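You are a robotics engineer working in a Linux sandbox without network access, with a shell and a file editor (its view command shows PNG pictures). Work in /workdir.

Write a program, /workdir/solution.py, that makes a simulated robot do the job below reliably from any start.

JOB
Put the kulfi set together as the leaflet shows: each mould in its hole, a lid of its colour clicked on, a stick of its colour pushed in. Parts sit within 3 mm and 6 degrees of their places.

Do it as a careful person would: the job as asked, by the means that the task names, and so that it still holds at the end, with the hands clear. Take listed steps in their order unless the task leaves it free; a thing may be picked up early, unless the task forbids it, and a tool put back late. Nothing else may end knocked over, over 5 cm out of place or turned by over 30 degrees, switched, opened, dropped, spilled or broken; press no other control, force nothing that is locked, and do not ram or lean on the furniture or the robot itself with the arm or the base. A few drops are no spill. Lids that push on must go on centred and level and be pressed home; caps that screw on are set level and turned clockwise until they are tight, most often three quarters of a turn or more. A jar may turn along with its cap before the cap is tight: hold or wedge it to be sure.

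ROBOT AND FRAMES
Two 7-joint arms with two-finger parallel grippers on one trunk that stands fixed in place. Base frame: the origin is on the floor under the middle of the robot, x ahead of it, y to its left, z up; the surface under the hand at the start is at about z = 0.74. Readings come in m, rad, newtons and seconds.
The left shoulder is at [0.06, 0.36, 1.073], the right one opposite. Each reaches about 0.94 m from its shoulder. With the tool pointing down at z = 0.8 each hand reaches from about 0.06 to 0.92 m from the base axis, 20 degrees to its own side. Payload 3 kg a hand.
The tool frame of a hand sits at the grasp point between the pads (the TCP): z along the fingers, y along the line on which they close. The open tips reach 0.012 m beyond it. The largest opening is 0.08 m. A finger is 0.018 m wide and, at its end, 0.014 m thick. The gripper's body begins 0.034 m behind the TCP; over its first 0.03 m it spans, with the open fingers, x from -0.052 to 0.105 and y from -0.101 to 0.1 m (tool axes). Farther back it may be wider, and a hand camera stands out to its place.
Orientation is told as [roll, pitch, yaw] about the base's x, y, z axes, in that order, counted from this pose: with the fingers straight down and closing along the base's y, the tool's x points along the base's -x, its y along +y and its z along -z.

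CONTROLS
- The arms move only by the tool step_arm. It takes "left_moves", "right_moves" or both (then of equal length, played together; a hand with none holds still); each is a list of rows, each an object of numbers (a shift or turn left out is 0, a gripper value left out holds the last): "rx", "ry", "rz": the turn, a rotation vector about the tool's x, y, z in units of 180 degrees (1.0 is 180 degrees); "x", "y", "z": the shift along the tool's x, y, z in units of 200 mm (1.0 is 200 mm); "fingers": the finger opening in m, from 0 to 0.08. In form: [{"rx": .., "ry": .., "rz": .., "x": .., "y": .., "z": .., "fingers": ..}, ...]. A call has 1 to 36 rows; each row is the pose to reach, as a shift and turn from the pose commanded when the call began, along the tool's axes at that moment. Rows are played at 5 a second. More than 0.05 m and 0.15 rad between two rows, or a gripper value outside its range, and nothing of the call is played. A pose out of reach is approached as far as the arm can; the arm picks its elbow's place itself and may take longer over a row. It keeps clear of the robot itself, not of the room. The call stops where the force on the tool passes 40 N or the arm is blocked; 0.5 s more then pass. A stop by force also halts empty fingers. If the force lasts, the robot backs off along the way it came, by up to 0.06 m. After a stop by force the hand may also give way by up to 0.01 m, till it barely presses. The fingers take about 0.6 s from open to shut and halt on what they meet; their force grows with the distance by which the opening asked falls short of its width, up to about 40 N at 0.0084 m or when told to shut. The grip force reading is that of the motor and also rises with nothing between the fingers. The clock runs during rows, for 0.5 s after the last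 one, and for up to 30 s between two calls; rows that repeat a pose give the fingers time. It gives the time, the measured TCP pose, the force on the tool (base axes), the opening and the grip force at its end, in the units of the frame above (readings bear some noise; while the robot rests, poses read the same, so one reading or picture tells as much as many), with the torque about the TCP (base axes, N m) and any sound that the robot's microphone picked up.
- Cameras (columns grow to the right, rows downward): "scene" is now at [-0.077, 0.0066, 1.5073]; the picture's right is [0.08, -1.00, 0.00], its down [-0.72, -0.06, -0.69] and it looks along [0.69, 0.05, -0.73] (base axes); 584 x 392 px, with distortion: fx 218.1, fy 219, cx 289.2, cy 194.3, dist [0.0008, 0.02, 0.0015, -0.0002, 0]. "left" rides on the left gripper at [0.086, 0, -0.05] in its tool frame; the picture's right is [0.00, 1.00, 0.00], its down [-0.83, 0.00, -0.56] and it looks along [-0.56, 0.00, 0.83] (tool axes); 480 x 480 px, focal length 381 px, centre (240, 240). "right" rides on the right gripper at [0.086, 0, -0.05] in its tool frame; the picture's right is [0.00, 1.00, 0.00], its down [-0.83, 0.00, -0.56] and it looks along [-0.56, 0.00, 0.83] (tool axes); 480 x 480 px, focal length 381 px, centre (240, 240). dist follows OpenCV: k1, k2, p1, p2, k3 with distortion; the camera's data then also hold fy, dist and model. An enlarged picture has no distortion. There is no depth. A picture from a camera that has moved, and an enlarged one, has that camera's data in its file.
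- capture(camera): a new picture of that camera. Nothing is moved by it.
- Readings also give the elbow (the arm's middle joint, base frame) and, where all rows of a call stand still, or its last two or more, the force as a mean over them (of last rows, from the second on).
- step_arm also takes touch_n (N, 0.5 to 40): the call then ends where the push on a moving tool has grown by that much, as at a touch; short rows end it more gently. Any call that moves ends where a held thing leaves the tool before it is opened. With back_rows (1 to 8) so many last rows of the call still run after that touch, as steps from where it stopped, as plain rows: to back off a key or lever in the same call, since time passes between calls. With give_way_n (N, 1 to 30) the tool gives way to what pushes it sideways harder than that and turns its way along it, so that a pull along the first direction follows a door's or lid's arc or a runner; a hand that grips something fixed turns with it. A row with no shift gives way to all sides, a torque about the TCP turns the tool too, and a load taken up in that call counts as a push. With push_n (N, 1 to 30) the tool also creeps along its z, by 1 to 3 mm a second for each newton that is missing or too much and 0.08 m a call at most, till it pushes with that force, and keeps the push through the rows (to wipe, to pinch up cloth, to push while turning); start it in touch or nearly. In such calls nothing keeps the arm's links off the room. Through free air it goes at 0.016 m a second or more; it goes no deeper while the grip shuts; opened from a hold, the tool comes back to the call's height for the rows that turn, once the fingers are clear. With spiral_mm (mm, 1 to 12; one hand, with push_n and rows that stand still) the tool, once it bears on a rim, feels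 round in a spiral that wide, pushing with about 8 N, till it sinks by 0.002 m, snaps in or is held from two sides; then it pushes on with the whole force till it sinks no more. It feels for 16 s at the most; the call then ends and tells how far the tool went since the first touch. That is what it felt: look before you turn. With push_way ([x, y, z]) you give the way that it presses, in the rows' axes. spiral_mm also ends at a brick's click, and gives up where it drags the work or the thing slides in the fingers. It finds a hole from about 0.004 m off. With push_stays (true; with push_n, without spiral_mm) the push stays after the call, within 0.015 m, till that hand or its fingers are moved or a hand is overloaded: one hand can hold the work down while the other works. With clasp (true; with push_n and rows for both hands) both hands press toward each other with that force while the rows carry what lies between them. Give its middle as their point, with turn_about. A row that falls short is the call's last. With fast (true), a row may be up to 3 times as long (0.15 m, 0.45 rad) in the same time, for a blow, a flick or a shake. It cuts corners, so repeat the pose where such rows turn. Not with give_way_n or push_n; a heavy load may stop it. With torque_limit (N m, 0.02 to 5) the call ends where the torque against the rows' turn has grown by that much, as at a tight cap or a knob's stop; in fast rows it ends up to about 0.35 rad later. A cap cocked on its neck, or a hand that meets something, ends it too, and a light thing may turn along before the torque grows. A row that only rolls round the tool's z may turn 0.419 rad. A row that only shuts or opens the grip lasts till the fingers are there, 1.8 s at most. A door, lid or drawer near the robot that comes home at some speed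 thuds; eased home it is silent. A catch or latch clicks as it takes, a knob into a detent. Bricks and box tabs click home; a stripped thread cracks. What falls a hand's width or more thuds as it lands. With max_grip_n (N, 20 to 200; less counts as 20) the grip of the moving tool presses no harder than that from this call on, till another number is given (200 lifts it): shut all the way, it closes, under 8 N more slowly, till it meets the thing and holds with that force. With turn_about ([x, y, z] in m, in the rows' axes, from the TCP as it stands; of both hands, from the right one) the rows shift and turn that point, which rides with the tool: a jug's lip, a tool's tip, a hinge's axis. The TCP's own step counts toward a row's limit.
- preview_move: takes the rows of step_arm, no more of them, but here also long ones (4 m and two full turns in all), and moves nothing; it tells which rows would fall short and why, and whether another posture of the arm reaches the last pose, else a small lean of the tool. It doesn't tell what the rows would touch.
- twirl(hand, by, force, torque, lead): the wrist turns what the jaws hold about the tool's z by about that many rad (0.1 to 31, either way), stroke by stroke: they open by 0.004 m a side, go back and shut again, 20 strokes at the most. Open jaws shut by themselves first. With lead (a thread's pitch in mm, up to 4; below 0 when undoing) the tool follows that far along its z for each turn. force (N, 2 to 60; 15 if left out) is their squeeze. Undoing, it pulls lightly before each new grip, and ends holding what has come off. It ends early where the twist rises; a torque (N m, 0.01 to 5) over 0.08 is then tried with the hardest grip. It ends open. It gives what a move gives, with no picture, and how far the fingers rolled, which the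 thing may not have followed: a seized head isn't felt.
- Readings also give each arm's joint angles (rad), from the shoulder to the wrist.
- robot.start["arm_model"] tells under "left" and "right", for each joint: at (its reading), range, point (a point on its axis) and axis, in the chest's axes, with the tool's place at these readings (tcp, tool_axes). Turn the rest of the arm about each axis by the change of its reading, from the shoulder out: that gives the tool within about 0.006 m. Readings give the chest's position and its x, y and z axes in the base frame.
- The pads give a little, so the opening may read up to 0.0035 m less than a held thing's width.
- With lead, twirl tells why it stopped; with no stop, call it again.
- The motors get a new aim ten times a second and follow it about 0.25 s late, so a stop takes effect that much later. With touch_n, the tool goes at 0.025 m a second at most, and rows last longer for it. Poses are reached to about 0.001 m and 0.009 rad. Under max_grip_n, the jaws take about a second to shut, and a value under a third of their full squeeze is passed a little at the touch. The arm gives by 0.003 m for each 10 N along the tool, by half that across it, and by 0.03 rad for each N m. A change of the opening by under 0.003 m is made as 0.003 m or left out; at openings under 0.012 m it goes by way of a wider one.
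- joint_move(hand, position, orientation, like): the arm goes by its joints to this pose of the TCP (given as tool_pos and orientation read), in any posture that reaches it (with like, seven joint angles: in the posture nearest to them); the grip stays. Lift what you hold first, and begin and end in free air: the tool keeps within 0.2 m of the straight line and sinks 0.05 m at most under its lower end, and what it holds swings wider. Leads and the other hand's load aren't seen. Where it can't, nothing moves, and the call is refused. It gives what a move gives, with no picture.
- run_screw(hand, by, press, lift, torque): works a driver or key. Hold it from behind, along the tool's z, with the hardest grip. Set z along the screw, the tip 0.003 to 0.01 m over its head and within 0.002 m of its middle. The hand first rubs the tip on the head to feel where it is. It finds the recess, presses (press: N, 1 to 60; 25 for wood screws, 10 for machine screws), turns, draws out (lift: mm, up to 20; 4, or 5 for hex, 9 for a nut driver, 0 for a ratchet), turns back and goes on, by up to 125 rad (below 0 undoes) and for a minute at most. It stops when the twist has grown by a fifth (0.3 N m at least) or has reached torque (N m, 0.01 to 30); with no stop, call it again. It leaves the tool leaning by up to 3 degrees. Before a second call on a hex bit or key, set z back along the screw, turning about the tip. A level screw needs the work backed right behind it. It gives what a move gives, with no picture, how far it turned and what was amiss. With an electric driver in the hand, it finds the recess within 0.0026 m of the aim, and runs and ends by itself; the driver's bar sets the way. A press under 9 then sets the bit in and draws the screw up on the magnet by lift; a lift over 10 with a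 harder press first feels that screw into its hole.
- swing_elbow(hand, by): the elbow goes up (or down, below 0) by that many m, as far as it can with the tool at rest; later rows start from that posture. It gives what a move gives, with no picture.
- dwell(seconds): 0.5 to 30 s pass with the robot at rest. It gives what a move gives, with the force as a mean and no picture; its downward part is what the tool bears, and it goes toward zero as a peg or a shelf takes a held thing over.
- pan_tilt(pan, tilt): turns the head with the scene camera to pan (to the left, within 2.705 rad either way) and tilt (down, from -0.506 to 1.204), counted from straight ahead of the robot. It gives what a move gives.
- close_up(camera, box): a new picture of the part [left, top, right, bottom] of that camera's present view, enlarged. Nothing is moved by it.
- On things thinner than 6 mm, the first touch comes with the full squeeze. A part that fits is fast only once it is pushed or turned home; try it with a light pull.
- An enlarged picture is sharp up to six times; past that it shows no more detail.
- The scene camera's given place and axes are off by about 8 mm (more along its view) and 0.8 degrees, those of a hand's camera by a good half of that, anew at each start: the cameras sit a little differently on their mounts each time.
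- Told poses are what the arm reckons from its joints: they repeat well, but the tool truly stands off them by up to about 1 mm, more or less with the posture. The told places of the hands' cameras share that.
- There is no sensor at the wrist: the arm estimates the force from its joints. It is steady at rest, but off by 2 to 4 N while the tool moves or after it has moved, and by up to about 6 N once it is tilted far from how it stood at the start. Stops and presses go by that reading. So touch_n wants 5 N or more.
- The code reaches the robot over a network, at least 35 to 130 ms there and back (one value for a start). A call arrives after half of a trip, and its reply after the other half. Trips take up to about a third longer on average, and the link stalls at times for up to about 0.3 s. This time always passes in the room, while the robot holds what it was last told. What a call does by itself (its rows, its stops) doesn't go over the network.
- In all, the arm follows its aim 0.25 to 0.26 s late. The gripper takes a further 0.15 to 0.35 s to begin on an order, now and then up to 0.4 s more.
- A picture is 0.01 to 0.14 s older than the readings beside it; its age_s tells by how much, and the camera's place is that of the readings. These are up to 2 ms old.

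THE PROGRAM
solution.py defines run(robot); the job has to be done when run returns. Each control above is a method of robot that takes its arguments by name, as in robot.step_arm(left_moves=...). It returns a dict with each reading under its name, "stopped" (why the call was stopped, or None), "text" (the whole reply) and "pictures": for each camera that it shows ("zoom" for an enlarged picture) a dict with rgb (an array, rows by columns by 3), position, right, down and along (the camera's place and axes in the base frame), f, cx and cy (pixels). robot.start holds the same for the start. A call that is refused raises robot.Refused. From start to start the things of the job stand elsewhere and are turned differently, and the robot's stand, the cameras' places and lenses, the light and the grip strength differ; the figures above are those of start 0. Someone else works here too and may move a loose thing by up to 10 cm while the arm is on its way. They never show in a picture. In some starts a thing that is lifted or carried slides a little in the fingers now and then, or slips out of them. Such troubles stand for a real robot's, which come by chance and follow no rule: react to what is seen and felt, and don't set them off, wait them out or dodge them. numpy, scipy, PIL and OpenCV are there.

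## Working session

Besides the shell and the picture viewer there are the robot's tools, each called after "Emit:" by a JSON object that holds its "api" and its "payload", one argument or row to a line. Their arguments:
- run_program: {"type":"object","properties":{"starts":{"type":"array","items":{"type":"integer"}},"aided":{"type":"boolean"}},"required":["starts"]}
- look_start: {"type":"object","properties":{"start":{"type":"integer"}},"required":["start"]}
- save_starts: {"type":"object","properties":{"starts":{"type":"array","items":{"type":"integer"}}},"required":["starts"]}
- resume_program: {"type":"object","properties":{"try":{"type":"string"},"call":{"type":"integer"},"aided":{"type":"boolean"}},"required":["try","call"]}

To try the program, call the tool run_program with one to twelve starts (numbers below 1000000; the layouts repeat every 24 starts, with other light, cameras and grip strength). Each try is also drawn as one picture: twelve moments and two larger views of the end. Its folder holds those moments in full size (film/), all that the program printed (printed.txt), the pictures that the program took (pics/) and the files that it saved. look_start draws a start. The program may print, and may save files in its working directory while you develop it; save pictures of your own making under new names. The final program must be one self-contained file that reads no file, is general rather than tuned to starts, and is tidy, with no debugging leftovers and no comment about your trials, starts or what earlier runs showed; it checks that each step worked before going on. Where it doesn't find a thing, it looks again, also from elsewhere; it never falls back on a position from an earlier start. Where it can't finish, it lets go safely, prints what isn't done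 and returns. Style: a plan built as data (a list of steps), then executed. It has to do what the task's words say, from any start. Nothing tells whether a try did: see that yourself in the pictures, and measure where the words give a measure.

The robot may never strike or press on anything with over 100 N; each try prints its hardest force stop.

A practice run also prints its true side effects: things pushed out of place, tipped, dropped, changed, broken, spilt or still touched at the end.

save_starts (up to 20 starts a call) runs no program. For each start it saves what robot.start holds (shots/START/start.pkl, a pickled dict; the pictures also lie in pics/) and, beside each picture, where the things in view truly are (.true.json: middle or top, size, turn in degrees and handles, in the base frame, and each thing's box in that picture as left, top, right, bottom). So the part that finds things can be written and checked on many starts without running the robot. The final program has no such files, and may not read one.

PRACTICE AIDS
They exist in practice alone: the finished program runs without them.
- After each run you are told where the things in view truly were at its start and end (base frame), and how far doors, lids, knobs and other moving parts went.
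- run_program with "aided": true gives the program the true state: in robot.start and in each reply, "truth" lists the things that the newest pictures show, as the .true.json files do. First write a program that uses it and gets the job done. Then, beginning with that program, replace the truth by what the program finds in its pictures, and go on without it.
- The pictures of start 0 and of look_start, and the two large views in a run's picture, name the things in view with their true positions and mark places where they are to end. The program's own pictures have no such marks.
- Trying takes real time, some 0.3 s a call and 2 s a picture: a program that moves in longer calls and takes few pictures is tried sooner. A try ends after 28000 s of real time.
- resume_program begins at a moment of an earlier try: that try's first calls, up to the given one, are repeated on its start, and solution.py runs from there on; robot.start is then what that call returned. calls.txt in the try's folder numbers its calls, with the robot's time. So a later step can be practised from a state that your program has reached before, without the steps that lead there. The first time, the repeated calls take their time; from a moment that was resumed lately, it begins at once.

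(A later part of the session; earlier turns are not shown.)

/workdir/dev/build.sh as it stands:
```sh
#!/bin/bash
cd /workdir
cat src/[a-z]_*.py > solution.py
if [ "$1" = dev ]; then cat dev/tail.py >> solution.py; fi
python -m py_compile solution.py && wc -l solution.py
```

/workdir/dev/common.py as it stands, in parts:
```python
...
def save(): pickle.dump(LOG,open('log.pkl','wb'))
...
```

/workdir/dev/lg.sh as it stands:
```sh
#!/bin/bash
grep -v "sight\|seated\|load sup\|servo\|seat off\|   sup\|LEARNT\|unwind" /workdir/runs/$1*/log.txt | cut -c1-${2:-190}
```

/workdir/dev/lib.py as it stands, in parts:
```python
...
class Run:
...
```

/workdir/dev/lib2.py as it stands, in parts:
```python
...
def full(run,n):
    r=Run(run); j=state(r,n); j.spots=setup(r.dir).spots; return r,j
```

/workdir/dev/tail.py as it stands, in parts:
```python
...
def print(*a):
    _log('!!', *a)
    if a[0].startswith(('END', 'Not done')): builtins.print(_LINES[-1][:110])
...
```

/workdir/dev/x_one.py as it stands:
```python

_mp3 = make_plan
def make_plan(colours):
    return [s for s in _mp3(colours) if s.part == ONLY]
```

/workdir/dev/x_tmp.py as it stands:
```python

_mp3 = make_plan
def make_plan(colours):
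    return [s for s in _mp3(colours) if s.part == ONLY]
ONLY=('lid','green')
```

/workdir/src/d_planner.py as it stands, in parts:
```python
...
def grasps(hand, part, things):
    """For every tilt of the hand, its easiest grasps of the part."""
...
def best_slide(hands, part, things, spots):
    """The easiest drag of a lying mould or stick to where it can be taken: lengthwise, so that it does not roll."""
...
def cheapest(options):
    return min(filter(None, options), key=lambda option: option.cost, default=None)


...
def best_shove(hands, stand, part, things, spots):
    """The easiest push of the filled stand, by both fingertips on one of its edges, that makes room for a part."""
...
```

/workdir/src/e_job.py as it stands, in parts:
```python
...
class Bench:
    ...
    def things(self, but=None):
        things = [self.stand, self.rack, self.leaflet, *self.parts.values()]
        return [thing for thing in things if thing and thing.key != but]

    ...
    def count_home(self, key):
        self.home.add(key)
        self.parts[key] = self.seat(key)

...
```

View /workdir/runs/058_start213/film.png

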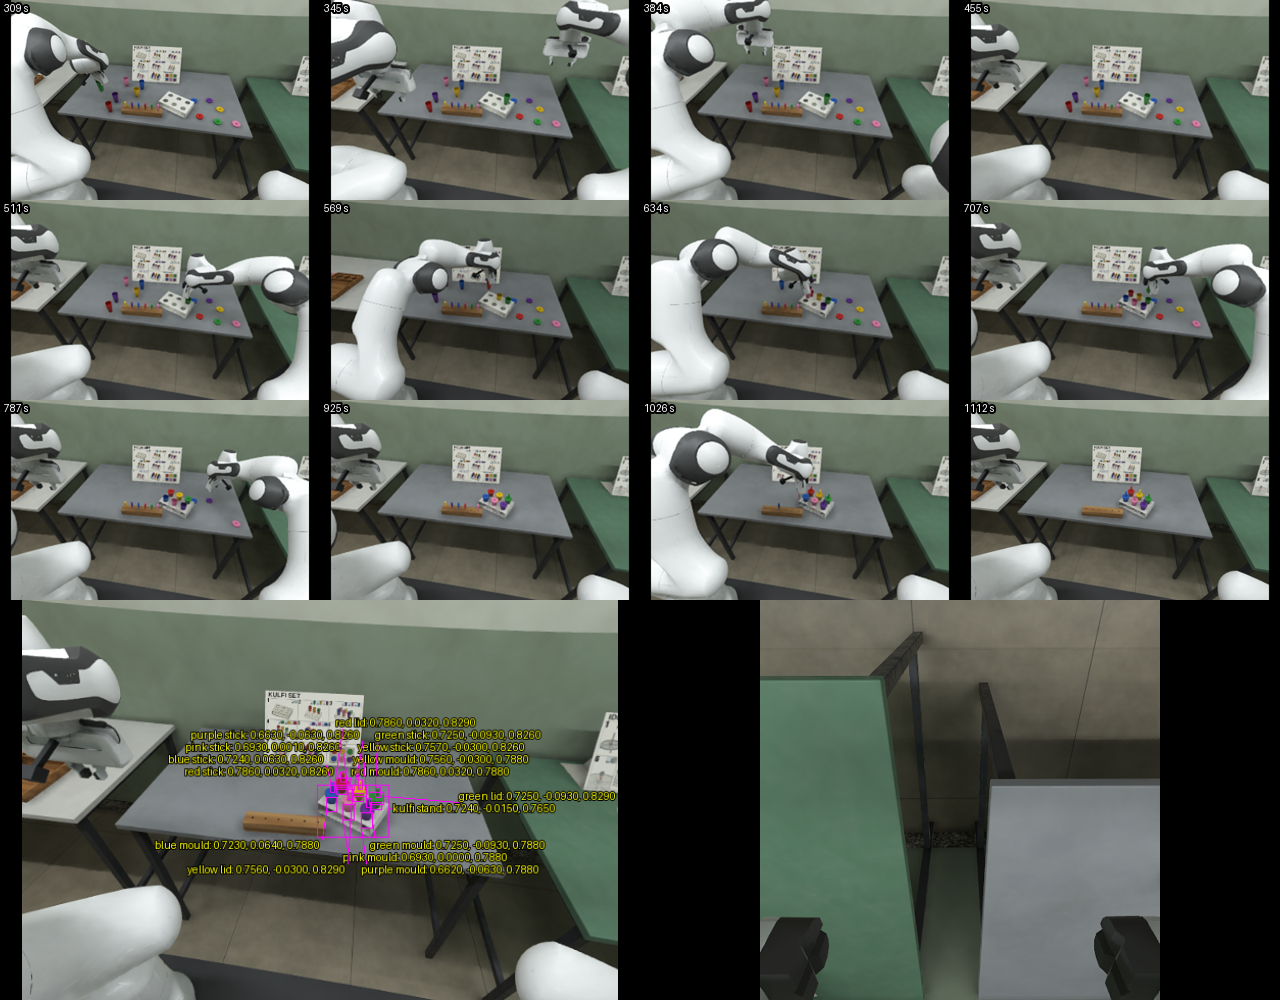

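```bash
cd /workdir; cat > dev/t72.py <<'E'
exec(open('/workdir/dev/lib2.py').read())
r=Run('056'); r,j=full('056',len(r.V)); key=('mould','green')
for k in list(j.parts):
    if k[0]=='mould' and k!=key: j.count_home(k)
part=j.parts[key]; things=j.things(but=key)
print('grasp',cheapest(j.grasps(key,things)))
d=best_slide(j.hands,part,things,j.spots); print('slide',d and (d.cost,d.shift,d.touch.hand.side))
d=best_shove(j.hands,j.stand,part,things,j.spots); print('shove',d and (d.cost,d.shift))
E
python dev/t72.py; python dev/t69.py 050 2>&1 | tail -20
```

```text
grasp None
slide (np.float64(0.9507808989396542), array([-0.02,  0.16,  0.  ]), 'left')
shove None
050 green stick [ 0.56 -0.08  0.75] lean 90 right cost 0.8 (touch 0.5) yaw 74 tilt 20 by [ 0.02 -0.08  0.  ] 15s | shove: right cost 0.7 (touch 0.1) yaw 74 tilt 10 by [0.03 0.11 0.  ]
050 pink stick [0.58 0.03 0.75] lean 90 None 13s | shove: right cost 7.9 (touch 0.1) yaw 74 tilt 10 by [0.06 0.2  0.  ]
050 yellow stick [0.68 0.09 0.77] lean 45 None 12s | shove: False
```

```bash
cd /workdir; for s in 168 171 175 182; do echo == $s; grep -n "CHAOS\|SEARCH\|no way" runs/050_start$s/log.txt | cut -c1-170 | head -14; done
```

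```text
== 168
163:[587s p126] !! CHAOS drop green stick [713.4  87.6 933.7]
175:[676s p150] !! SEARCH ('stick', 'green') ('sup 0.96 lean 90', array([724.4, 101.5, 796.2]), 'err[-0.6  0.5 -0.8]', 90)
177:[676s p150] !! fit the green stick: found no way to bring the green stick to its seat
187:[742s p168] !! fit the green stick: found no way to bring the green stick to its seat
216:[878s p197] !! CHAOS drop red stick [500.5 108.9 937.9]
235:[964s p219] !! CHAOS drop red stick [513.1 109.3 937.2]
248:[1050s p243] !! SEARCH ('stick', 'red') ('sup 0.98 lean 90', array([590.5, 197.3, 746.4]), 'err[-1.5  0.3 -0.6]', 90)
250:[1050s p243] !! fit the red stick: found no way to bring the red stick to its seat
260:[1115s p261] !! fit the red stick: found no way to bring the red stick to its seat
288:[1240s p290] !! CHAOS drop pink stick [507.8  15.3 937.9]
308:[1326s p312] !! CHAOS drop pink stick [508.9  18.8 938.3]
== 171
193:[692s p149] !! CHAOS drop red stick [529.  -10.  938.5]
207:[756s p167] !! SEARCH ('stick', 'red') None
221:[835s p185] !! SEARCH ('stick', 'red') None
235:[907s p203] !! SEARCH ('stick', 'red') None
249:[977s p221] !! SEARCH ('stick', 'red') None
263:[1047s p239] !! SEARCH ('stick', 'red') None
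276:[1116s p257] !! SEARCH ('stick', 'red') None
284:[1139s p261] !! CHAOS drop purple stick [651.4 -39.4 937.8]
299:[1212s p279] !! SEARCH ('stick', 'red') None
301:[1246s p285] !! SEARCH ('stick', 'purple') ('sup 0.90 lean 91', array([546.4, -35.1, 747.2]), 'err[-0.6 -0.1  0.2]', 90)
303:[1246s p285] !! fit the purple stick: found no way to bring the purple stick to its seat
315:[1318s p303] !! SEARCH ('stick', 'red') None
317:[1318s p303] !! fit the purple stick: found no way to bring the purple stick to its seat
328:[1390s p321] !! SEARCH ('stick', 'red') None
== 175
92:[407s p95] !! SEARCH ('lid', 'green') ('sup 0.98 lean 0', array([ 796.4, -333.5,  748.9]), 'err[ 1.4  1.5 -0.1]', 0)
172:[633s p141] !! CHAOS drop green stick [543.2 -65.6 912.1]
185:[748s p165] !! fit the green stick: it found no way there; nothing moved
197:[885s p195] !! SEARCH ('stick', 'green') ('sup 0.96 lean 92', array([560.6, -75.8, 747.4]), 'err[0.6 1.2 0.4]', 90)
199:[885s p195] !! fit the green stick: found no way to bring the green stick to its seat
214:[966s p217] !! CHAOS drop yellow stick [660.5  -8.3 933. ]
226:[1098s p253] !! SEARCH ('stick', 'yellow') None
237:[1222s p289] !! SEARCH ('stick', 'yellow') None
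249:[1349s p325] !! SEARCH ('stick', 'yellow') None
268:[1496s p366] !! SEARCH ('stick', 'yellow') None
278:[1521s p370] !! fit the green stick: found no way to bring the green stick to its seat
288:[1645s p406] !! SEARCH ('stick', 'yellow') None
300:[1773s p442] !! SEARCH ('stick', 'yellow') None
314:[1903s p478] !! SEARCH ('stick', 'yellow') None
== 182
176:[566s p124] !! CHAOS drop yellow stick [528.6 160.2 937.8]
208:[693s p153] !! CHAOS drop red stick [629.7  68.3 938.4]
221:[790s p177] !! SEARCH ('stick', 'red') ('sup 0.96 lean 91', array([658.1,  25.5, 797.2]), 'err[-1.9 -0.5  0.2]', 90)
223:[790s p177] !! fit the red stick: found no way to bring the red stick to its seat
235:[852s p195] !! fit the red stick: found no way to bring the red stick to its seat
252:[948s p217] !! CHAOS drop purple stick [524.9 114.8 938.7]
311:[1174s p272] !! CHAOS drop blue stick [595.3  97.8 938.3]
326:[1264s p296] !! SEARCH ('stick', 'blue') ('sup 0.95 lean 91', array([580.1, 108.2, 746.2]), 'err[-0.9  0.2 -0.8]', 90)
328:[1264s p296] !! fit the blue stick: found no way to bring the blue stick to its seat
343:[1341s p314] !! fit the blue stick: found no way to bring the blue stick to its seat
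```

```bash
cd /workdir; (cat dev/x_one.py; echo "ONLY=('stick','blue')") > dev/x_tmp.py; python dev/resume.py 050_start182 296 dev/x_tmp.py
```

```text
2157 solution.py
call 725
```

Emit:
{"api": "resume_program", "payload": {
  "try": "050_start182",
  "call": 725,
  "aided": true
}}

```text
start 182: the program ran to its end; ended at 1669 s after 192 calls; force stops 0; side effects: none; picture: runs/059_start182/film.png
truly, at the start (base frame, m): kulfi stand middle [0.705, 0.05, 0.765], turned -90.0 degrees; red mould middle [0.82, 0.167, 0.78], turned -20.0 degrees; red stick middle [0.526, 0.024, 0.791], turned -92.0 degrees; yellow mould middle [0.787, 0.324, 0.78], turned -120.0 degrees; yellow stick middle [0.532, 0.159, 0.791], turned -92.0 degrees; green mould middle [0.671, 0.203, 0.78], turned -22.0 degrees; green stick middle [0.525, -0.021, 0.791], turned -92.0 degrees; blue mould middle [0.529, 0.413, 0.78], turned 73.0 degrees; blue stick middle [0.528, 0.069, 0.791], turned -92.0 degrees; pink mould middle [0.559, 0.281, 0.78], turned 23.0 degrees; pink stick middle [0.523, -0.066, 0.791], turned -92.0 degrees; purple mould middle [0.637, 0.378, 0.78], turned 140.0 degrees; purple stick middle [0.53, 0.114, 0.791], turned -92.0 degrees; red lid middle [0.529, -0.389, 0.749], turned 129.0 degrees; yellow lid middle [0.483, -0.182, 0.749], turned 93.0 degrees; green lid middle [0.636, -0.295, 0.749], turned -84.0 degrees
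truly, at the end (base frame, m): kulfi stand middle [0.691, -0.079, 0.765], turned -81.0 degrees; red mould middle [0.715, -0.005, 0.788], turned -39.0 degrees; yellow mould middle [0.727, -0.073, 0.788], turned -140.0 degrees; yellow stick middle [0.727, -0.073, 0.826], turned -105.0 degrees; green mould middle [0.738, -0.143, 0.788], turned -33.0 degrees; green stick middle [0.738, -0.143, 0.826], turned -93.0 degrees; blue mould middle [0.646, -0.016, 0.788], turned 72.0 degrees; blue stick middle [0.646, -0.016, 0.826], turned 143.0 degrees; pink mould middle [0.657, -0.084, 0.788], turned 36.0 degrees; pink stick middle [0.657, -0.083, 0.826], turned -93.0 degrees; purple mould middle [0.668, -0.154, 0.788], turned 60.0 degrees; purple stick middle [0.669, -0.154, 0.826], turned -136.0 degrees; red lid middle [0.715, -0.005, 0.829], turned 148.0 degrees; yellow lid middle [0.727, -0.073, 0.829], turned 73.0 degrees; green lid middle [0.738, -0.143, 0.829], turned -75.0 degrees; blue lid middle [0.646, -0.016, 0.829], turned -59.0 degrees
[1670s p79] !! END cpu 80 home 17
```

```bash
cd /workdir; dev/lg.sh 059 | head -50
```

```text
[1308s p12] FIND ALL
[1397s p36] !! SEARCH ('stick', 'blue') ('sup 0.87 lean 91', array([580.1, 108.1, 746. ]), 'err[-0.9  0.1 -1. ]', 90)
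[1397s p36]    found; weak [] missing [] home 16
[1397s p36] !!  SHOVE left cost 0.9 yaw -81 tilt 10 by [  18.2 -110.5    0. ]
[1436s p36] !! fit the blue stick: the stand had to be pushed aside
[1481s p48] FIND ALL
[1555s p66] !! SEARCH ('stick', 'red') ('sup 0.97 lean 90', array([679.6, -69.1, 797.1]), 'err[-1.4 -1.1  0.1]', 90)
[1555s p66]    found; weak [] missing [] home 16
[1555s p66] PICK blue stick left cost 2.06 w 13 at [560.8  65.6 746.6] lean 90 yaw -114 tilt 12
[1584s p70]  PUT cost 3.62 [ 489.8 -265.3  746.4] lean 90 yaw -80 tilt 12
[1601s p71]    stop touch 7.0 heard None z 0.7560 F [-0.2, 0.7, 0.8] gap 0.0114
[1604s p72] PICK blue stick right cost 0.98 w 13 at [ 490.6 -268.3  745.9] lean 90 yaw 100 tilt -40
[1633s p76]  INSERT cost 2.28 [644.2 -16.2 780. ] yaw -60 tilt 60
[1654s p78]    stop touch 7.0 heard None z 0.8548 F [0.4, 0.4, 3.0] gap 0.0114
[1656s p78]    stop touch 14 heard None z 0.8547 F [0.9, 1.9, 3.1] gap 0.0114
[1670s p79] !! The kulfi set is put together.
[1670s p79] !! END cpu 80 home 17
```

```bash
cd /workdir; awk 'length>120' src/*.py; grep -n -B3 "^# -----" src/*.py | grep -v "^--$" | head -70
```

```text
src/a_head.py-12-import numpy as np
src/a_head.py-13-from scipy.spatial.transform import Rotation
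src/a_head.py-14-
src/a_head.py:15:# ---------------------------------------------------------------- the things (m)
src/b_vision.py:1:# ---------------------------------------------------------------- pictures
src/b_vision.py-139-                     cv2.INTER_LINEAR if smooth else cv2.INTER_NEAREST, borderValue=fill)
src/b_vision.py-140-
src/b_vision.py-141-
src/b_vision.py:142:# ---------------------------------------------------------------- fitting outlines
src/b_vision.py-379-    return np.maximum(resting(thing), [0, 0, 0.002, 0, 0, 0])
src/b_vision.py-380-
src/b_vision.py-381-
src/b_vision.py:382:# ---------------------------------------------------------------- finding things
src/c_arms.py:1:# ---------------------------------------------------------------- the arms
src/d_planner.py:1:# ---------------------------------------------------------------- planning grasps
src/e_job.py:1:# ---------------------------------------------------------------- looking at the table
src/e_job.py-249-        return replace(seat, foot=seen.to_base((seat.foot - below.foot) @ below.axes))
src/e_job.py-250-
src/e_job.py-251-
src/e_job.py:252:# ---------------------------------------------------------------- handling
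src/f_run.py:1:# ---------------------------------------------------------------- the plan
```

```bash
cd /workdir; cat src/c_arms.py; sed -n 448,610p src/b_vision.py
```

```text
# ---------------------------------------------------------------- the arms

WRIST_BACK, WRIST_ASIDE, ARM_LENGTH = 0.207, 0.088, 0.719
WRIST_RADIUS = 0.070                # of its housing, with some to spare
ROLL_RANGE = 2.865                  # of the wrist, either way from its middle
TOUCH = 7.0                         # N
MOST_CALLS = 12                     # that one move may take


def tool_axes(yaw, tilt=0.0, roll=0.0):
    """The fingers point down, tilted toward the heading `yaw`; the camera trails behind them."""
    angles = np.stack(np.broadcast_arrays(yaw, -np.asarray(tilt), roll), -1)
    turns = Rotation.from_euler("ZYX", angles.reshape(-1, 3)).as_matrix()
    return turns.reshape(*angles.shape, 3) @ DOWN


def finger_cloud(opening):
    boxes = [lattice((-0.0095, 0.0095), (0.0, 0.0145), (-0.007, 0.012)),
             lattice((-0.0105, 0.0105), (0.018, 0.018), (-0.016, -0.016)),
             lattice((-0.0105, 0.0105), (0.016, 0.026), (-0.034, -0.026))]
    finger = np.vstack(boxes) + [0, opening / 2, 0]
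    return np.vstack([finger, finger * [1, -1, 1]])


BODY_CLOUD = np.vstack([
    lattice((-0.021, 0.021), (-0.102, 0.102), (-0.034, -0.034)),
    *[lattice((x, x), (-0.102, 0.102), (z, z)) for x in (-0.032, 0.032) for z in (-0.06, -0.09)],
    lattice((-0.052, -0.030), (-0.018, 0.018), (-0.044, -0.044)),
    lattice((-0.052, -0.052), (-0.018, 0.018), (-0.086, -0.055)),
    lattice((0.032, 0.096), (-0.016, 0.016), (-0.047, -0.047)),
    lattice((0.108, 0.108), (-0.016, 0.016), (-0.088, -0.058)),
    circle(0.048, -0.11, 20), circle(0.06, -0.16, 20), circle(0.06, -0.22, 20)])


def subdivided(poses, step):
    """The straight lines through the poses in short steps, without the first pose."""
    line = []
    for start, end in zip(poses, poses[1:]):
        twist = start.turn_to(end)
        count = int(max(length(end.at - start.at) / step, length(twist) / 0.14)) + 1
        line += [Pose(start.at + (end.at - start.at) * share, start.axes @ turn(twist * share))
                 for share in np.arange(1, count + 1) / count]
    return line


class Hand:
    def __init__(self, robot, side):
        self.robot, self.side = robot, side
        self.sign = 1 if side == "left" else -1
        self.shoulder = np.array([0.06, 0.36 * self.sign, 1.073])
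        self.mount = np.zeros(6)
        self.load = None   # the part that it holds, in the tool's axes
        self.grasp = None   # by which it was taken
        self.heard = ""
        self.setbacks = []   # the poses at which a step went wrong
        self.mishaps = 0   # how many of them came with the present load
        self.bias = Pose(np.zeros(3), np.eye(3))   # from the pose that is read to that of the last picture
        self._read(robot.start)

    def _read(self, reply):
        axes = Rotation.from_euler("xyz", reply[f"{self.side}_orientation"]).as_matrix() @ DOWN
        self.reading = Pose(np.array(reply[f"{self.side}_tool_pos"], float), axes)
        self.pose = Pose(self.reading.at + self.bias.at, self.bias.axes @ axes)
        self.gap = reply[f"{self.side}_finger_gap"]
        self.joints = reply[f"{self.side}_joint angles"]

    def _play(self, rows, **options):
        return self._note(self.robot.step_arm(**{f"{self.side}_moves": rows}, **options))

    def _note(self, reply):
        self._read(reply)
        self.heard += str(reply.get("heard") or "")
        if self.load and abs(self.gap - self.grasp.width) > 0.007:
            name, self.load = self.load.name, None
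            raise Moved(f"the {name} slipped out of the fingers")
        return reply["stopped"]

    @property
    def held(self):
        return self.pose.to_base(self.load)

    def look(self, scene):
        picture = self.robot.capture(camera=self.side)["pictures"][self.side]
        view = View(picture, self.mount, self.gap, scene, self.load)
        self.pose = view.tool
        self.bias = Pose(self.pose.at - self.reading.at, self.pose.axes @ self.reading.axes.T)
        return view

    def measure_load(self, view):
        """Measures how the part sits in the fingers, also after it has slid or turned there.

        How far a slim part is from the camera shows poorly, so at first it may only slide along its axis.
        """
        held, across = self.held, self.pose.axes[:, 1]
        frame = np.array([np.cross(across, held.axis), across, held.axis]).T
        pivot = (self.pose.at - held.foot) @ held.axis
        for ahead in (0.005,) if held.kind == "lid" else (0.0, 0.005):
            slack = [ahead, 0.002, 0.005, 0.03, 0.2, 0]
            guesses = []
            for slide, angle in itertools.product((0, 0.005, 0.010), np.linspace(-0.4, 0.4, 5)):
                axes = turn(across * angle) @ held.axes
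                guesses.append(replace(held, foot=held.at(pivot) - slide * UP - pivot * axes[:, 2], axes=axes))
            stayed = fit([held], [view], slack, (0.002, 0.0015, 0.001, 0.001), frame, pivot)[0]
            moved = fit(guesses, [view], slack, (0.008, 0.006, 0.003, 0.0015, 0.001), frame, pivot)
            best = max([stayed] + moved, key=lambda guess: snugness(guess, [view]) + 0.03 * (guess is stayed))
            if best.support > SURE:
                self.load, view.held = self.pose.to_tool(best), best
                return
        raise Trouble(f"the {held.name} does not show in the fingers")

    def spare_reach(self, at, axes):
        along = axes[..., 2]
        wrist = at - WRIST_BACK * along - self.shoulder
        ahead = np.sum(wrist * along, -1)
        return ARM_LENGTH - np.hypot(ahead, length(wrist - ahead[..., None] * along) - WRIST_ASIDE)

    def wrist(self, at, axes):
        """Points along the wrist's hinge, whose housing stands out toward the other arm."""
        along = axes[..., 2]
        knuckle = at - WRIST_BACK * along
        hinge = unit(np.cross(along, unit((self.shoulder - knuckle) * [1, 1, 0]) + 0.5 * UP))
        middle = knuckle + WRIST_ASIDE * np.cross(hinge, along)
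        return np.stack([middle - self.sign * inward * hinge for inward in (-0.01, 0.035, 0.08)], -2)

    def room(self, at, axes, things):
        """How far the gripper's body and the wrist are from the things and from the table."""
        body = at[..., None, :] + BODY_CLOUD @ np.swapaxes(axes, -1, -2)
        least = [np.minimum(clearance(points, things, radius + 0.03), points[..., 2] - TABLE).min(-1) - radius
                 for points, radius in ((body, 0.002), (self.wrist(at, axes), WRIST_RADIUS))]
        return np.minimum(*least)

    def in_reach(self, pose):
        """The pose, drawn toward the shoulder as far as the arm needs."""
        while self.spare_reach(pose.at, pose.axes) < 0.012:
            pose = pose.shifted(0.005 * unit(self.shoulder - pose.at) * [1, 1, 0])
        return pose

    @property
    def winding(self):
        """How far the upper arm has turned about itself."""
        return abs(self.joints[2])

    def unwind(self):
        """Brings the elbow back over the line from the shoulder to the hand, which points down in free air."""
        swung = -self.sign * bearing(self.pose.at - self.shoulder)
        self._note(self.robot.joint_move(hand=self.side, position=self.pose.at.tolist(), orientation=[0, 0, 0],
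                                         like=[swung, -0.2, 0, 2.3, 0, 1.0, swung]))

    def easy_yaw(self, at):
        """The yaw in the middle of the wrist's range."""
        return bearing(at - self.shoulder) - self.sign * np.pi / 4

    def fingers(self, opening, force=200):
        self._play([{"fingers": opening}], max_grip_n=force)

    def follow(self, poses, step=0.045, fingers=None, **options):
        """Moves in straight lines through the poses; tells why it stopped, or None."""
        self.heard = ""
        for _ in range(MOST_CALLS):
            line = subdivided([self.pose] + poses, step)
            count = next((k for k, pose in enumerate(line[:36]) if length(self.pose.turn_to(pose)) > 2.8), 36)
            rows, poses = [], line[count:]
            for pose in line[:count]:
                values = np.r_[(pose.at - self.pose.at) @ self.pose.axes / 0.2, self.pose.turn_to(pose) / np.pi]
                rows.append(dict(zip(("x", "y", "z", "rx", "ry", "rz"), values.tolist())))
                if fingers is not None:
                    rows[-1]["fingers"] = fingers
            stopped = self._play(rows, **options)
            if stopped or not poses:
                return stopped
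        return "does not follow"

    def go(self, poses, **options):
        """Follows the poses and makes sure that the last is reached."""
        goal = poses[-1]
        for _ in range(3):
            stopped = self.follow(poses, **options)
            if stopped:
                raise Moved(f"the {self.side} hand {stopped}")
            if length(goal.at - self.pose.at) < 0.004 and length(self.pose.turn_to(goal)) < 0.015:
                return
            poses = [goal]
        if length(goal.at - self.pose.at) > 0.008:
            raise Trouble(f"the {self.side} hand fell short of its goal")

    def lower(self, goal):
        """Feels its way down to the goal, and stays just clear of what it meets there."""
        if length((goal.at - self.pose.at)[:2]) > 0.006:
            self.go([goal.at_height(self.pose.at[2])])
        if self.follow([goal], touch_n=TOUCH):
            if self.pose.at[2] - goal.at[2] > 0.003:
                raise Moved(f"the {self.side} hand met something on its way down")
            self.follow([self.pose.shifted(0.001 * UP)])

    def over(self, pose, floor):
        """The pose, raised till the hand and its load are above the floor."""
        cloud = np.vstack([finger_cloud(0.08), BODY_CLOUD, *(pieces(self.load) if self.load else [])])
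        wrist = self.wrist(pose.at, pose.axes)[:, 2] - WRIST_RADIUS
        return pose.shifted(UP * max(0, floor - min(pose.at[2] + (cloud @ pose.axes[2]).min(), wrist.min())))

    def travel(self, goal, things, fingers=None):
        """Rises above the things, goes across and comes down at the goal."""
        floor = floor_over(things)
        ends, turning = [], []
        for pose in (self.pose, goal):
            yaw, tilt, roll = pose.angles()
            at, easy = self.over(pose, floor).at, self.easy_yaw(pose.at)
            out = (at - self.shoulder) * [1, 1, 0]
            ends.append(np.r_[at, easy + wrap(yaw - easy), tilt, roll])
            turning.append(np.r_[at - unit(out) * max(0, length(out) - 0.73), ends[-1][3], 0, 0])
        for marks in (ends, [ends[0], *turning, ends[1]]):   # straight, or by where it turns freely
            line = []
            for start, end in zip(marks, marks[1:]):
                count = int(max(length(end[:3] - start[:3]) / 0.04, length(end[3:] - start[3:]) / 0.13)) + 1
                line += [self.over(Pose(mark[:3], tool_axes(*mark[3:])), floor)
                         for mark in np.linspace(start, end, count + 1)[bool(line):]]
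            at, axes = np.array([pose.at for pose in line]), np.array([pose.axes for pose in line])
            ease = np.minimum(self.spare_reach(at, axes), self.room(at, axes, things))
            if ease.min() > min(0.02, ease[0], ease[-1]) - 0.002:
                break
        self.go([line[0]] + line + [line[-1], goal], fingers=fingers)

    def placing(self, goal, axes):
        """The pose, turned little from `axes`, that brings the load to the goal."""
        axes = swing(axes @ self.load.axis, goal.axis) @ axes
        return Pose(goal.foot - axes @ self.load.foot, axes)


        return edge < 0, (edge > 0.002) & (edge < 0.016)

    woods = [view.labels == LABEL["wood"] for view in views]
    score, yaw, foot = best_places(views, woods, TABLE + HEIGHT["rack"], masks, 2)[0]
    return Thing("rack", "wood", foot, turn(UP * yaw), score)


def find_spots(views, things):
    """Places where a part may be put down: among the things, or beside them and well inside the grey top."""
    bare = 0
    for view in views:
        rgb = cv2.GaussianBlur(view.rgb, (0, 0), 2)
        grey = (np.ptp(rgb, axis=-1) < 0.08 * rgb.mean(-1)) & (np.abs(rgb.mean(-1) - 1) < 0.3)
        bare = bare + view.from_above(np.float32(~view.masked * (2 * grey - 1)), TABLE, 0)
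    contours = cv2.findContours(np.uint8(bare > 0), cv2.RETR_EXTERNAL, cv2.CHAIN_APPROX_SIMPLE)[0]
    columns, rows = max(contours, key=cv2.contourArea)[:, 0].T
    feet = np.array([thing.foot for thing in things])
    corners = np.array([grid_point(*cell, TABLE) for cell in zip(rows, columns)])
    spots = np.array([(x, y, TABLE) for x in np.arange(feet[:, 0].min(), WORK_AREA[1], 0.02)
                      for y in np.arange(*WORK_AREA[2:], 0.02)])
    hulls = [cv2.convexHull(np.float32(points[:, :2])) for points in (feet, corners)]
    among, on_top = np.array([[cv2.pointPolygonTest(hull, (x, y), True) for x, y, _ in spots] for hull in hulls])
    return spots[(among > -0.01) | ((among > -0.25) & (on_top > 0.08))]


def read_leaflet(view):
    """The leaflet's "from above" panel: its colours, row by row from the top left, and its pose."""
    discs = []
    for colour in COLOURS:
        mask = cv2.morphologyEx(np.uint8(view.labels == LABEL[colour]), cv2.MORPH_CLOSE, np.ones((3, 3)))
        for contour in cv2.findContours(mask, cv2.RETR_EXTERNAL, cv2.CHAIN_APPROX_NONE)[0]:
            area = cv2.contourArea(contour)
            if area > 60 and len(contour) > 5:
                centre, (short, long), _ = cv2.fitEllipse(contour)
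                if abs(area - np.pi / 4 * short * long) < 0.05 * area and long < 2 * short:
                    discs.append((colour, np.array(centre), area))
    lattice = np.array([[i, j, 0.0] for j in (0.5, -0.5) for i in (-1, 0, 1)]) * LEAFLET_PITCH
    for _, middle, area in discs:
        six = [d for d in discs if np.linalg.norm(d[1] - middle) < 2.7 * area ** 0.5 and 0.6 < d[2] / area < 1.6]
        if sorted(d[0] for d in six) != sorted(COLOURS):
            continue
        spots = view.on_plane(np.array([d[1] for d in six]), TABLE + LEAFLET_PANEL_Z)
        spots -= spots.mean(0)
        right = np.linalg.svd(spots)[2][0]
        right *= -np.sign(right[1])
        far_first = np.argsort(-spots @ np.cross(UP, right))
        order = [k for row in far_first.reshape(2, 3) for k in sorted(row, key=lambda k: spots[k] @ right)]
        pixels = np.array([six[k][1] for k in order])
        heights = TABLE + LEAFLET_PANEL_Z + lattice[:, 1] * np.cos(LEAFLET_LEAN)
        spots = np.array([view.on_plane(pixel, z)[0] for pixel, z in zip(pixels, heights)])
        right = unit(lattice[:, 0] @ spots)
        up = UP * np.cos(LEAFLET_LEAN) + np.cross(UP, right) * np.sin(LEAFLET_LEAN)
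        panel = Thing("leaflet", "white", spots.mean(0), np.array([right, up, np.cross(right, up)]).T)
        if np.abs(panel.to_base(lattice) - spots).max() < 0.15 * LEAFLET_PITCH:
            return [six[k][0] for k in order], panel
    return None


def paint_maps(views, known):
    """The pictures' labels, unseen where the hand or a known thing is in the way."""
    maps = []
    for view in views:
        labels = np.where(view.masked, UNSEEN, view.labels).astype(np.uint8)
        for thing in known:
            cover = cv2.dilate(np.uint8(view.covered(*pieces(thing))), np.ones((7, 7))) > 0
            own = thing.kind == "leaflet" or labels == LABEL.get(thing.colour, GREY)
            labels[cover & own] = UNSEEN
        maps.append(labels)
    return maps


def votes(views, maps, colour, discs):
    """How far the pictures agree, at each place of the table, on discs (radius, z) of this colour."""
    counts = np.zeros(2, object)
    for radius, z in discs:
        flats = np.array([view.from_above(labels, z, UNSEEN) for view, labels in zip(views, maps)])
        for k, label in enumerate((LABEL[colour], GREY)):
            counts[k] += cv2.filter2D(np.float32((flats == label).sum(0)), -1, disc(radius)) / len(discs)
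    return counts[0] / (counts[0] + 2 * counts[1] + 1)


def find_upright(key, views, maps):
    """The likeliest pose of a part that stands on the table or in the rack."""
    kind, colour = key
    z = TABLE + LOOSE_FOOT[kind]
    score = votes(views, maps, colour, [(radius, z + height) for radius, height in CORES[kind]])
    guesses = [Thing(kind, colour, grid_point(row, column, z), sunk=HEIGHT["rack"] * (kind == "stick"))
               for row, column in peaks(score, 3, 0.2)]
    return max(fit(guesses, views, resting), key=lambda guess: guess.support) if guesses else None


def find_paint(colour, views, maps):
    """Points where the pictures agree on something of this colour, the likeliest first."""
    levels = TABLE + np.arange(0.006, 0.12, 0.008)
    scores = np.array([votes(views, maps, colour, [(0.004, z)]) for z in levels])
    blurred = np.array([cv2.GaussianBlur(score, (0, 0), 3) for score in scores])
    return [grid_point(row, column, levels[blurred[:, row, column].argmax()])
            for row, column in peaks(blurred.max(0), 3, 0.12)]


def find_fallen(key, point, views, maps):
    """The pose, however it is turned, in which a part near the point best covers its paint."""
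    part = Thing(*key, point)
    sights = []
    for view, labels in zip(views, maps):
        near = view.covered(point + np.array(list(itertools.product((-0.06, 0.06), repeat=3))))
        paint = (labels == LABEL[part.colour]) & near
        if paint.sum() > 40:
            worth = np.select([paint, labels == GREY, view.labels == LABEL[part.colour]], [1, -1, 0], -0.25)
            sights.append((view, 4 * worth[::2, ::2] / paint.sum()))
    if len(sights) < 2:
        return None
    clouds = [np.vstack([circle(*c, 16) for c in piece]) for piece in SHAPES[part.kind]]

    def cover(guess):
        placed = [guess.to_base(cloud) for cloud in clouds]
        total = 0
        for view, worth in sights:
            mask = np.zeros(worth.shape, np.uint8)
            for cloud in placed:
                flat = np.clip(view.project(cloud), -999, 999)
                cv2.fillConvexPoly(mask, cv2.convexHull(np.int32(8 * flat)), 1, shift=4)
            total += worth[mask > 0].sum()
        return total / len(sights) - 100 * max(0, TABLE - 0.003 - np.vstack(placed)[:, 2].min())

    def climbed(guess, steps):
        best = cover(guess)
        for step in steps:
            for _ in range(6):
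                start = guess
                for change in np.vstack([np.eye(5), -np.eye(5)]) * step:
                    other = part.posed(guess.middle + change[:3], unit(guess.axes @ np.r_[30 * change[3:], 1]))
                    score = cover(other)
                    if score > best:
                        guess, best = other, score
                if guess is start:
                    break
        return guess

    axes = [heading(yaw) * np.sin(lean) + UP * np.cos(lean) for lean in np.linspace(0, np.pi, 5)
            for yaw in np.linspace(0, 2 * np.pi, round(1 + 9 * np.sin(lean)), endpoint=False)]
    rough = sorted((climbed(part.posed(point, axis), (0.010, 0.005)) for axis in axes), key=cover)
    guesses = [climbed(guess, (0.003, 0.002, 0.001)) for guess in rough[-5:]]
    if part.kind == "lid":   # its plate looks the same from both sides, and it mostly lies flat on the table
        flat = [leaning(key, spot, lean) for spot in (point, guesses[-1].middle) for lean in (0, np.pi)]
        guesses += [replace(lid, foot=lid.at(LID_PLATE), axes=swing(UP, -lid.axis)) for lid in guesses]
        guesses += fit(flat, views, resting, (0.016, 0.010, 0.006, 0.003))
    guesses = fit(guesses, views, [0.004, 0.004, 0.004, 0.15, 0.15, 0.15], (0.004, 0.003, 0.0015, 0.001))
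    return max(guesses, key=lambda guess: guess.support + 0.5 * cover(guess))


def stray_paint(view, point):
    """Whether a picture shows, close to the point, a part's colour where no such part is known."""
    labels = paint_maps([view], view.scene)[0]
    near = view.covered(np.r_[point[:2], TABLE] + np.vstack([circle(0.09, 0.0), circle(0.06, 0.03)]))
    stray = near & np.isin(labels, [LABEL[colour] for colour in COLOURS])
    width = max(5, round(0.008 * view.f / view.local(point)[2]))
    return cv2.erode(np.uint8(stray), np.ones((width, width)), borderValue=0).any()
```

```bash
cd /workdir; ls runs/058_start213/film | head -30; python -c "
from PIL import Image
im=Image.open('runs/058_start213/film.png').crop((220,680,620,900)).resize((1600,880),Image.LANCZOS); im.save('pics/z058.png')"; ls start0/pics; ls shots | head -40; cat shots/0/pics/*scene*.true.json 2>/dev/null | head -c 1500
```

```text
00_309s.png
01_345s.png
02_384s.png
03_455s.png
04_511s.png
05_569s.png
06_634s.png
07_707s.png
08_787s.png
09_925s.png
10_1026s.png
11_1112s.png
000_left.json
000_left.png
000_right.json
000_right.png
000_scene.json
000_scene.png
0
1
10
11
12
13
14
15
16
17
18
19
2
20
21
22
23
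3
4
5
6
7
8
9
{"time_s": 0.0, "things": [{"name": "kulfi stand", "centre": [0.727, 0.124, 0.765], "size": [0.216, 0.14, 0.05], "yaw": 165.0, "tilt": 0, "foot_top_z": [0.74, 0.79], "box": [253, 159, 295, 200]}, {"name": "red mould", "centre": [0.816, 0.291, 0.78], "size": [0.042, 0.042, 0.08], "yaw": -116.0, "tilt": 0, "foot_top_z": [0.74, 0.82], "box": [241, 154, 249, 166]}, {"name": "red stick", "centre": [0.501, 0.108, 0.791], "size": [0.013, 0.013, 0.092], "yaw": -86.0, "tilt": 2, "foot_top_z": [0.745, 0.837], "box": [270, 202, 273, 212]}, {"name": "yellow mould", "centre": [0.625, 0.464, 0.78], "size": [0.042, 0.042, 0.08], "yaw": -18.0, "tilt": 0, "foot_top_z": [0.74, 0.82], "box": [194, 176, 206, 193]}, {"name": "yellow stick", "centre": [0.49, 0.242, 0.791], "size": [0.013, 0.013, 0.092], "yaw": -86.0, "tilt": 2, "foot_top_z": [0.745, 0.837], "box": [237, 202, 241, 212]}, {"name": "green mould", "centre": [0.551, 0.481, 0.78], "size": [0.042, 0.042, 0.08], "yaw": -22.0, "tilt": 0, "foot_top_z": [0.74, 0.82], "box": [184, 187, 198, 205]}, {"name": "green stick", "centre": [0.504, 0.063, 0.791], "size": [0.013, 0.013, 0.092], "yaw": -86.0, "tilt": 2, "foot_top_z": [0.745, 0.837], "box": [280, 202, 284, 213]}, {"name": "blue mould", "centre": [0.726, 0.268, 0.78], "size": [0.042, 0.042, 0.08], "yaw": 44.0, "tilt": 0, "foot_top_z": [0.74, 0.82], "box": [241, 166, 250, 182]}, {"name": "blue stick", "centre": [0.497, 0.153, 0.791], "size": [0.013, 0.013, 0.092], "yaw": -86.0, "tilt": 2, "
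```

View /workdir/pics/z058.png

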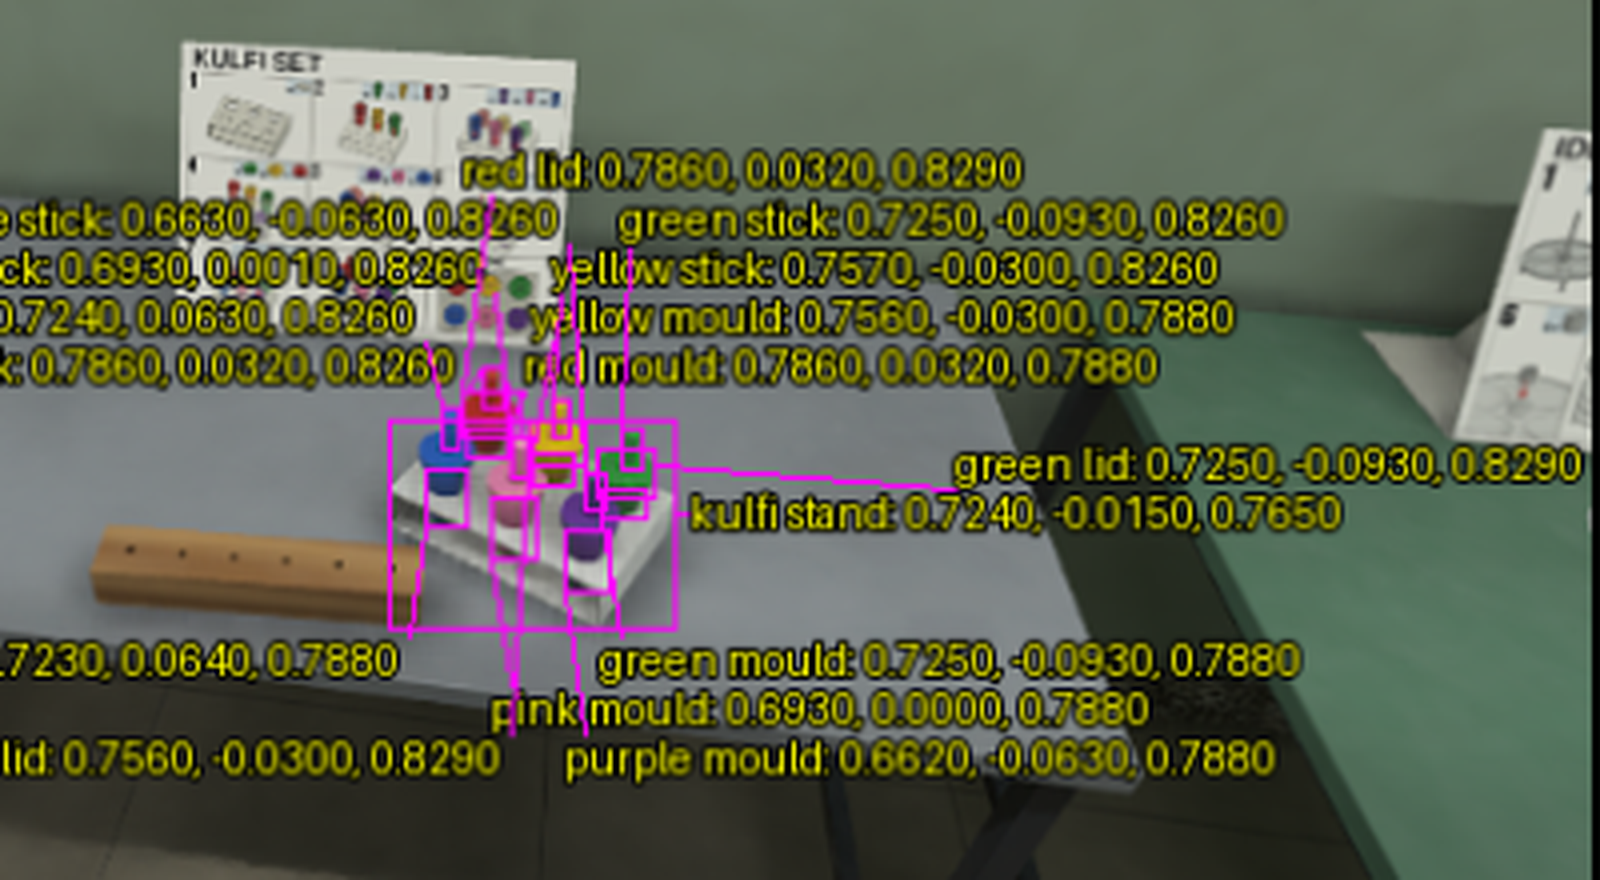

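```bash
cd /workdir; dev/build.sh; cp solution.py dev/solution_v13.py; rm -rf dev/src_v13; cp -r src dev/src_v13; grep -n "pickle\|open(\|truth\|_log\|print(" solution.py; python -m pyflakes solution.py 2>&1 | head; tail -c 300 solution.py; grep -n -B3 "^# -----" solution.py | grep -c "^[0-9]*-$"
```

```text
2062 solution.py
2050:            print(f"{step.text}: {trouble}")
2062:    print("Not done: " + "; ".join(step.text for step in remaining) if remaining else "The kulfi set is put together.")
python3.13: No module named pyflakes
et", Job.learn_table)])
    remaining = remaining or carry_out(job, make_plan(job.colours))
    remaining += carry_out(job, [Step("let go and take the hands away", Job.withdraw)])
    print("Not done: " + "; ".join(step.text for step in remaining) if remaining else "The kulfi set is put together.")
17
```

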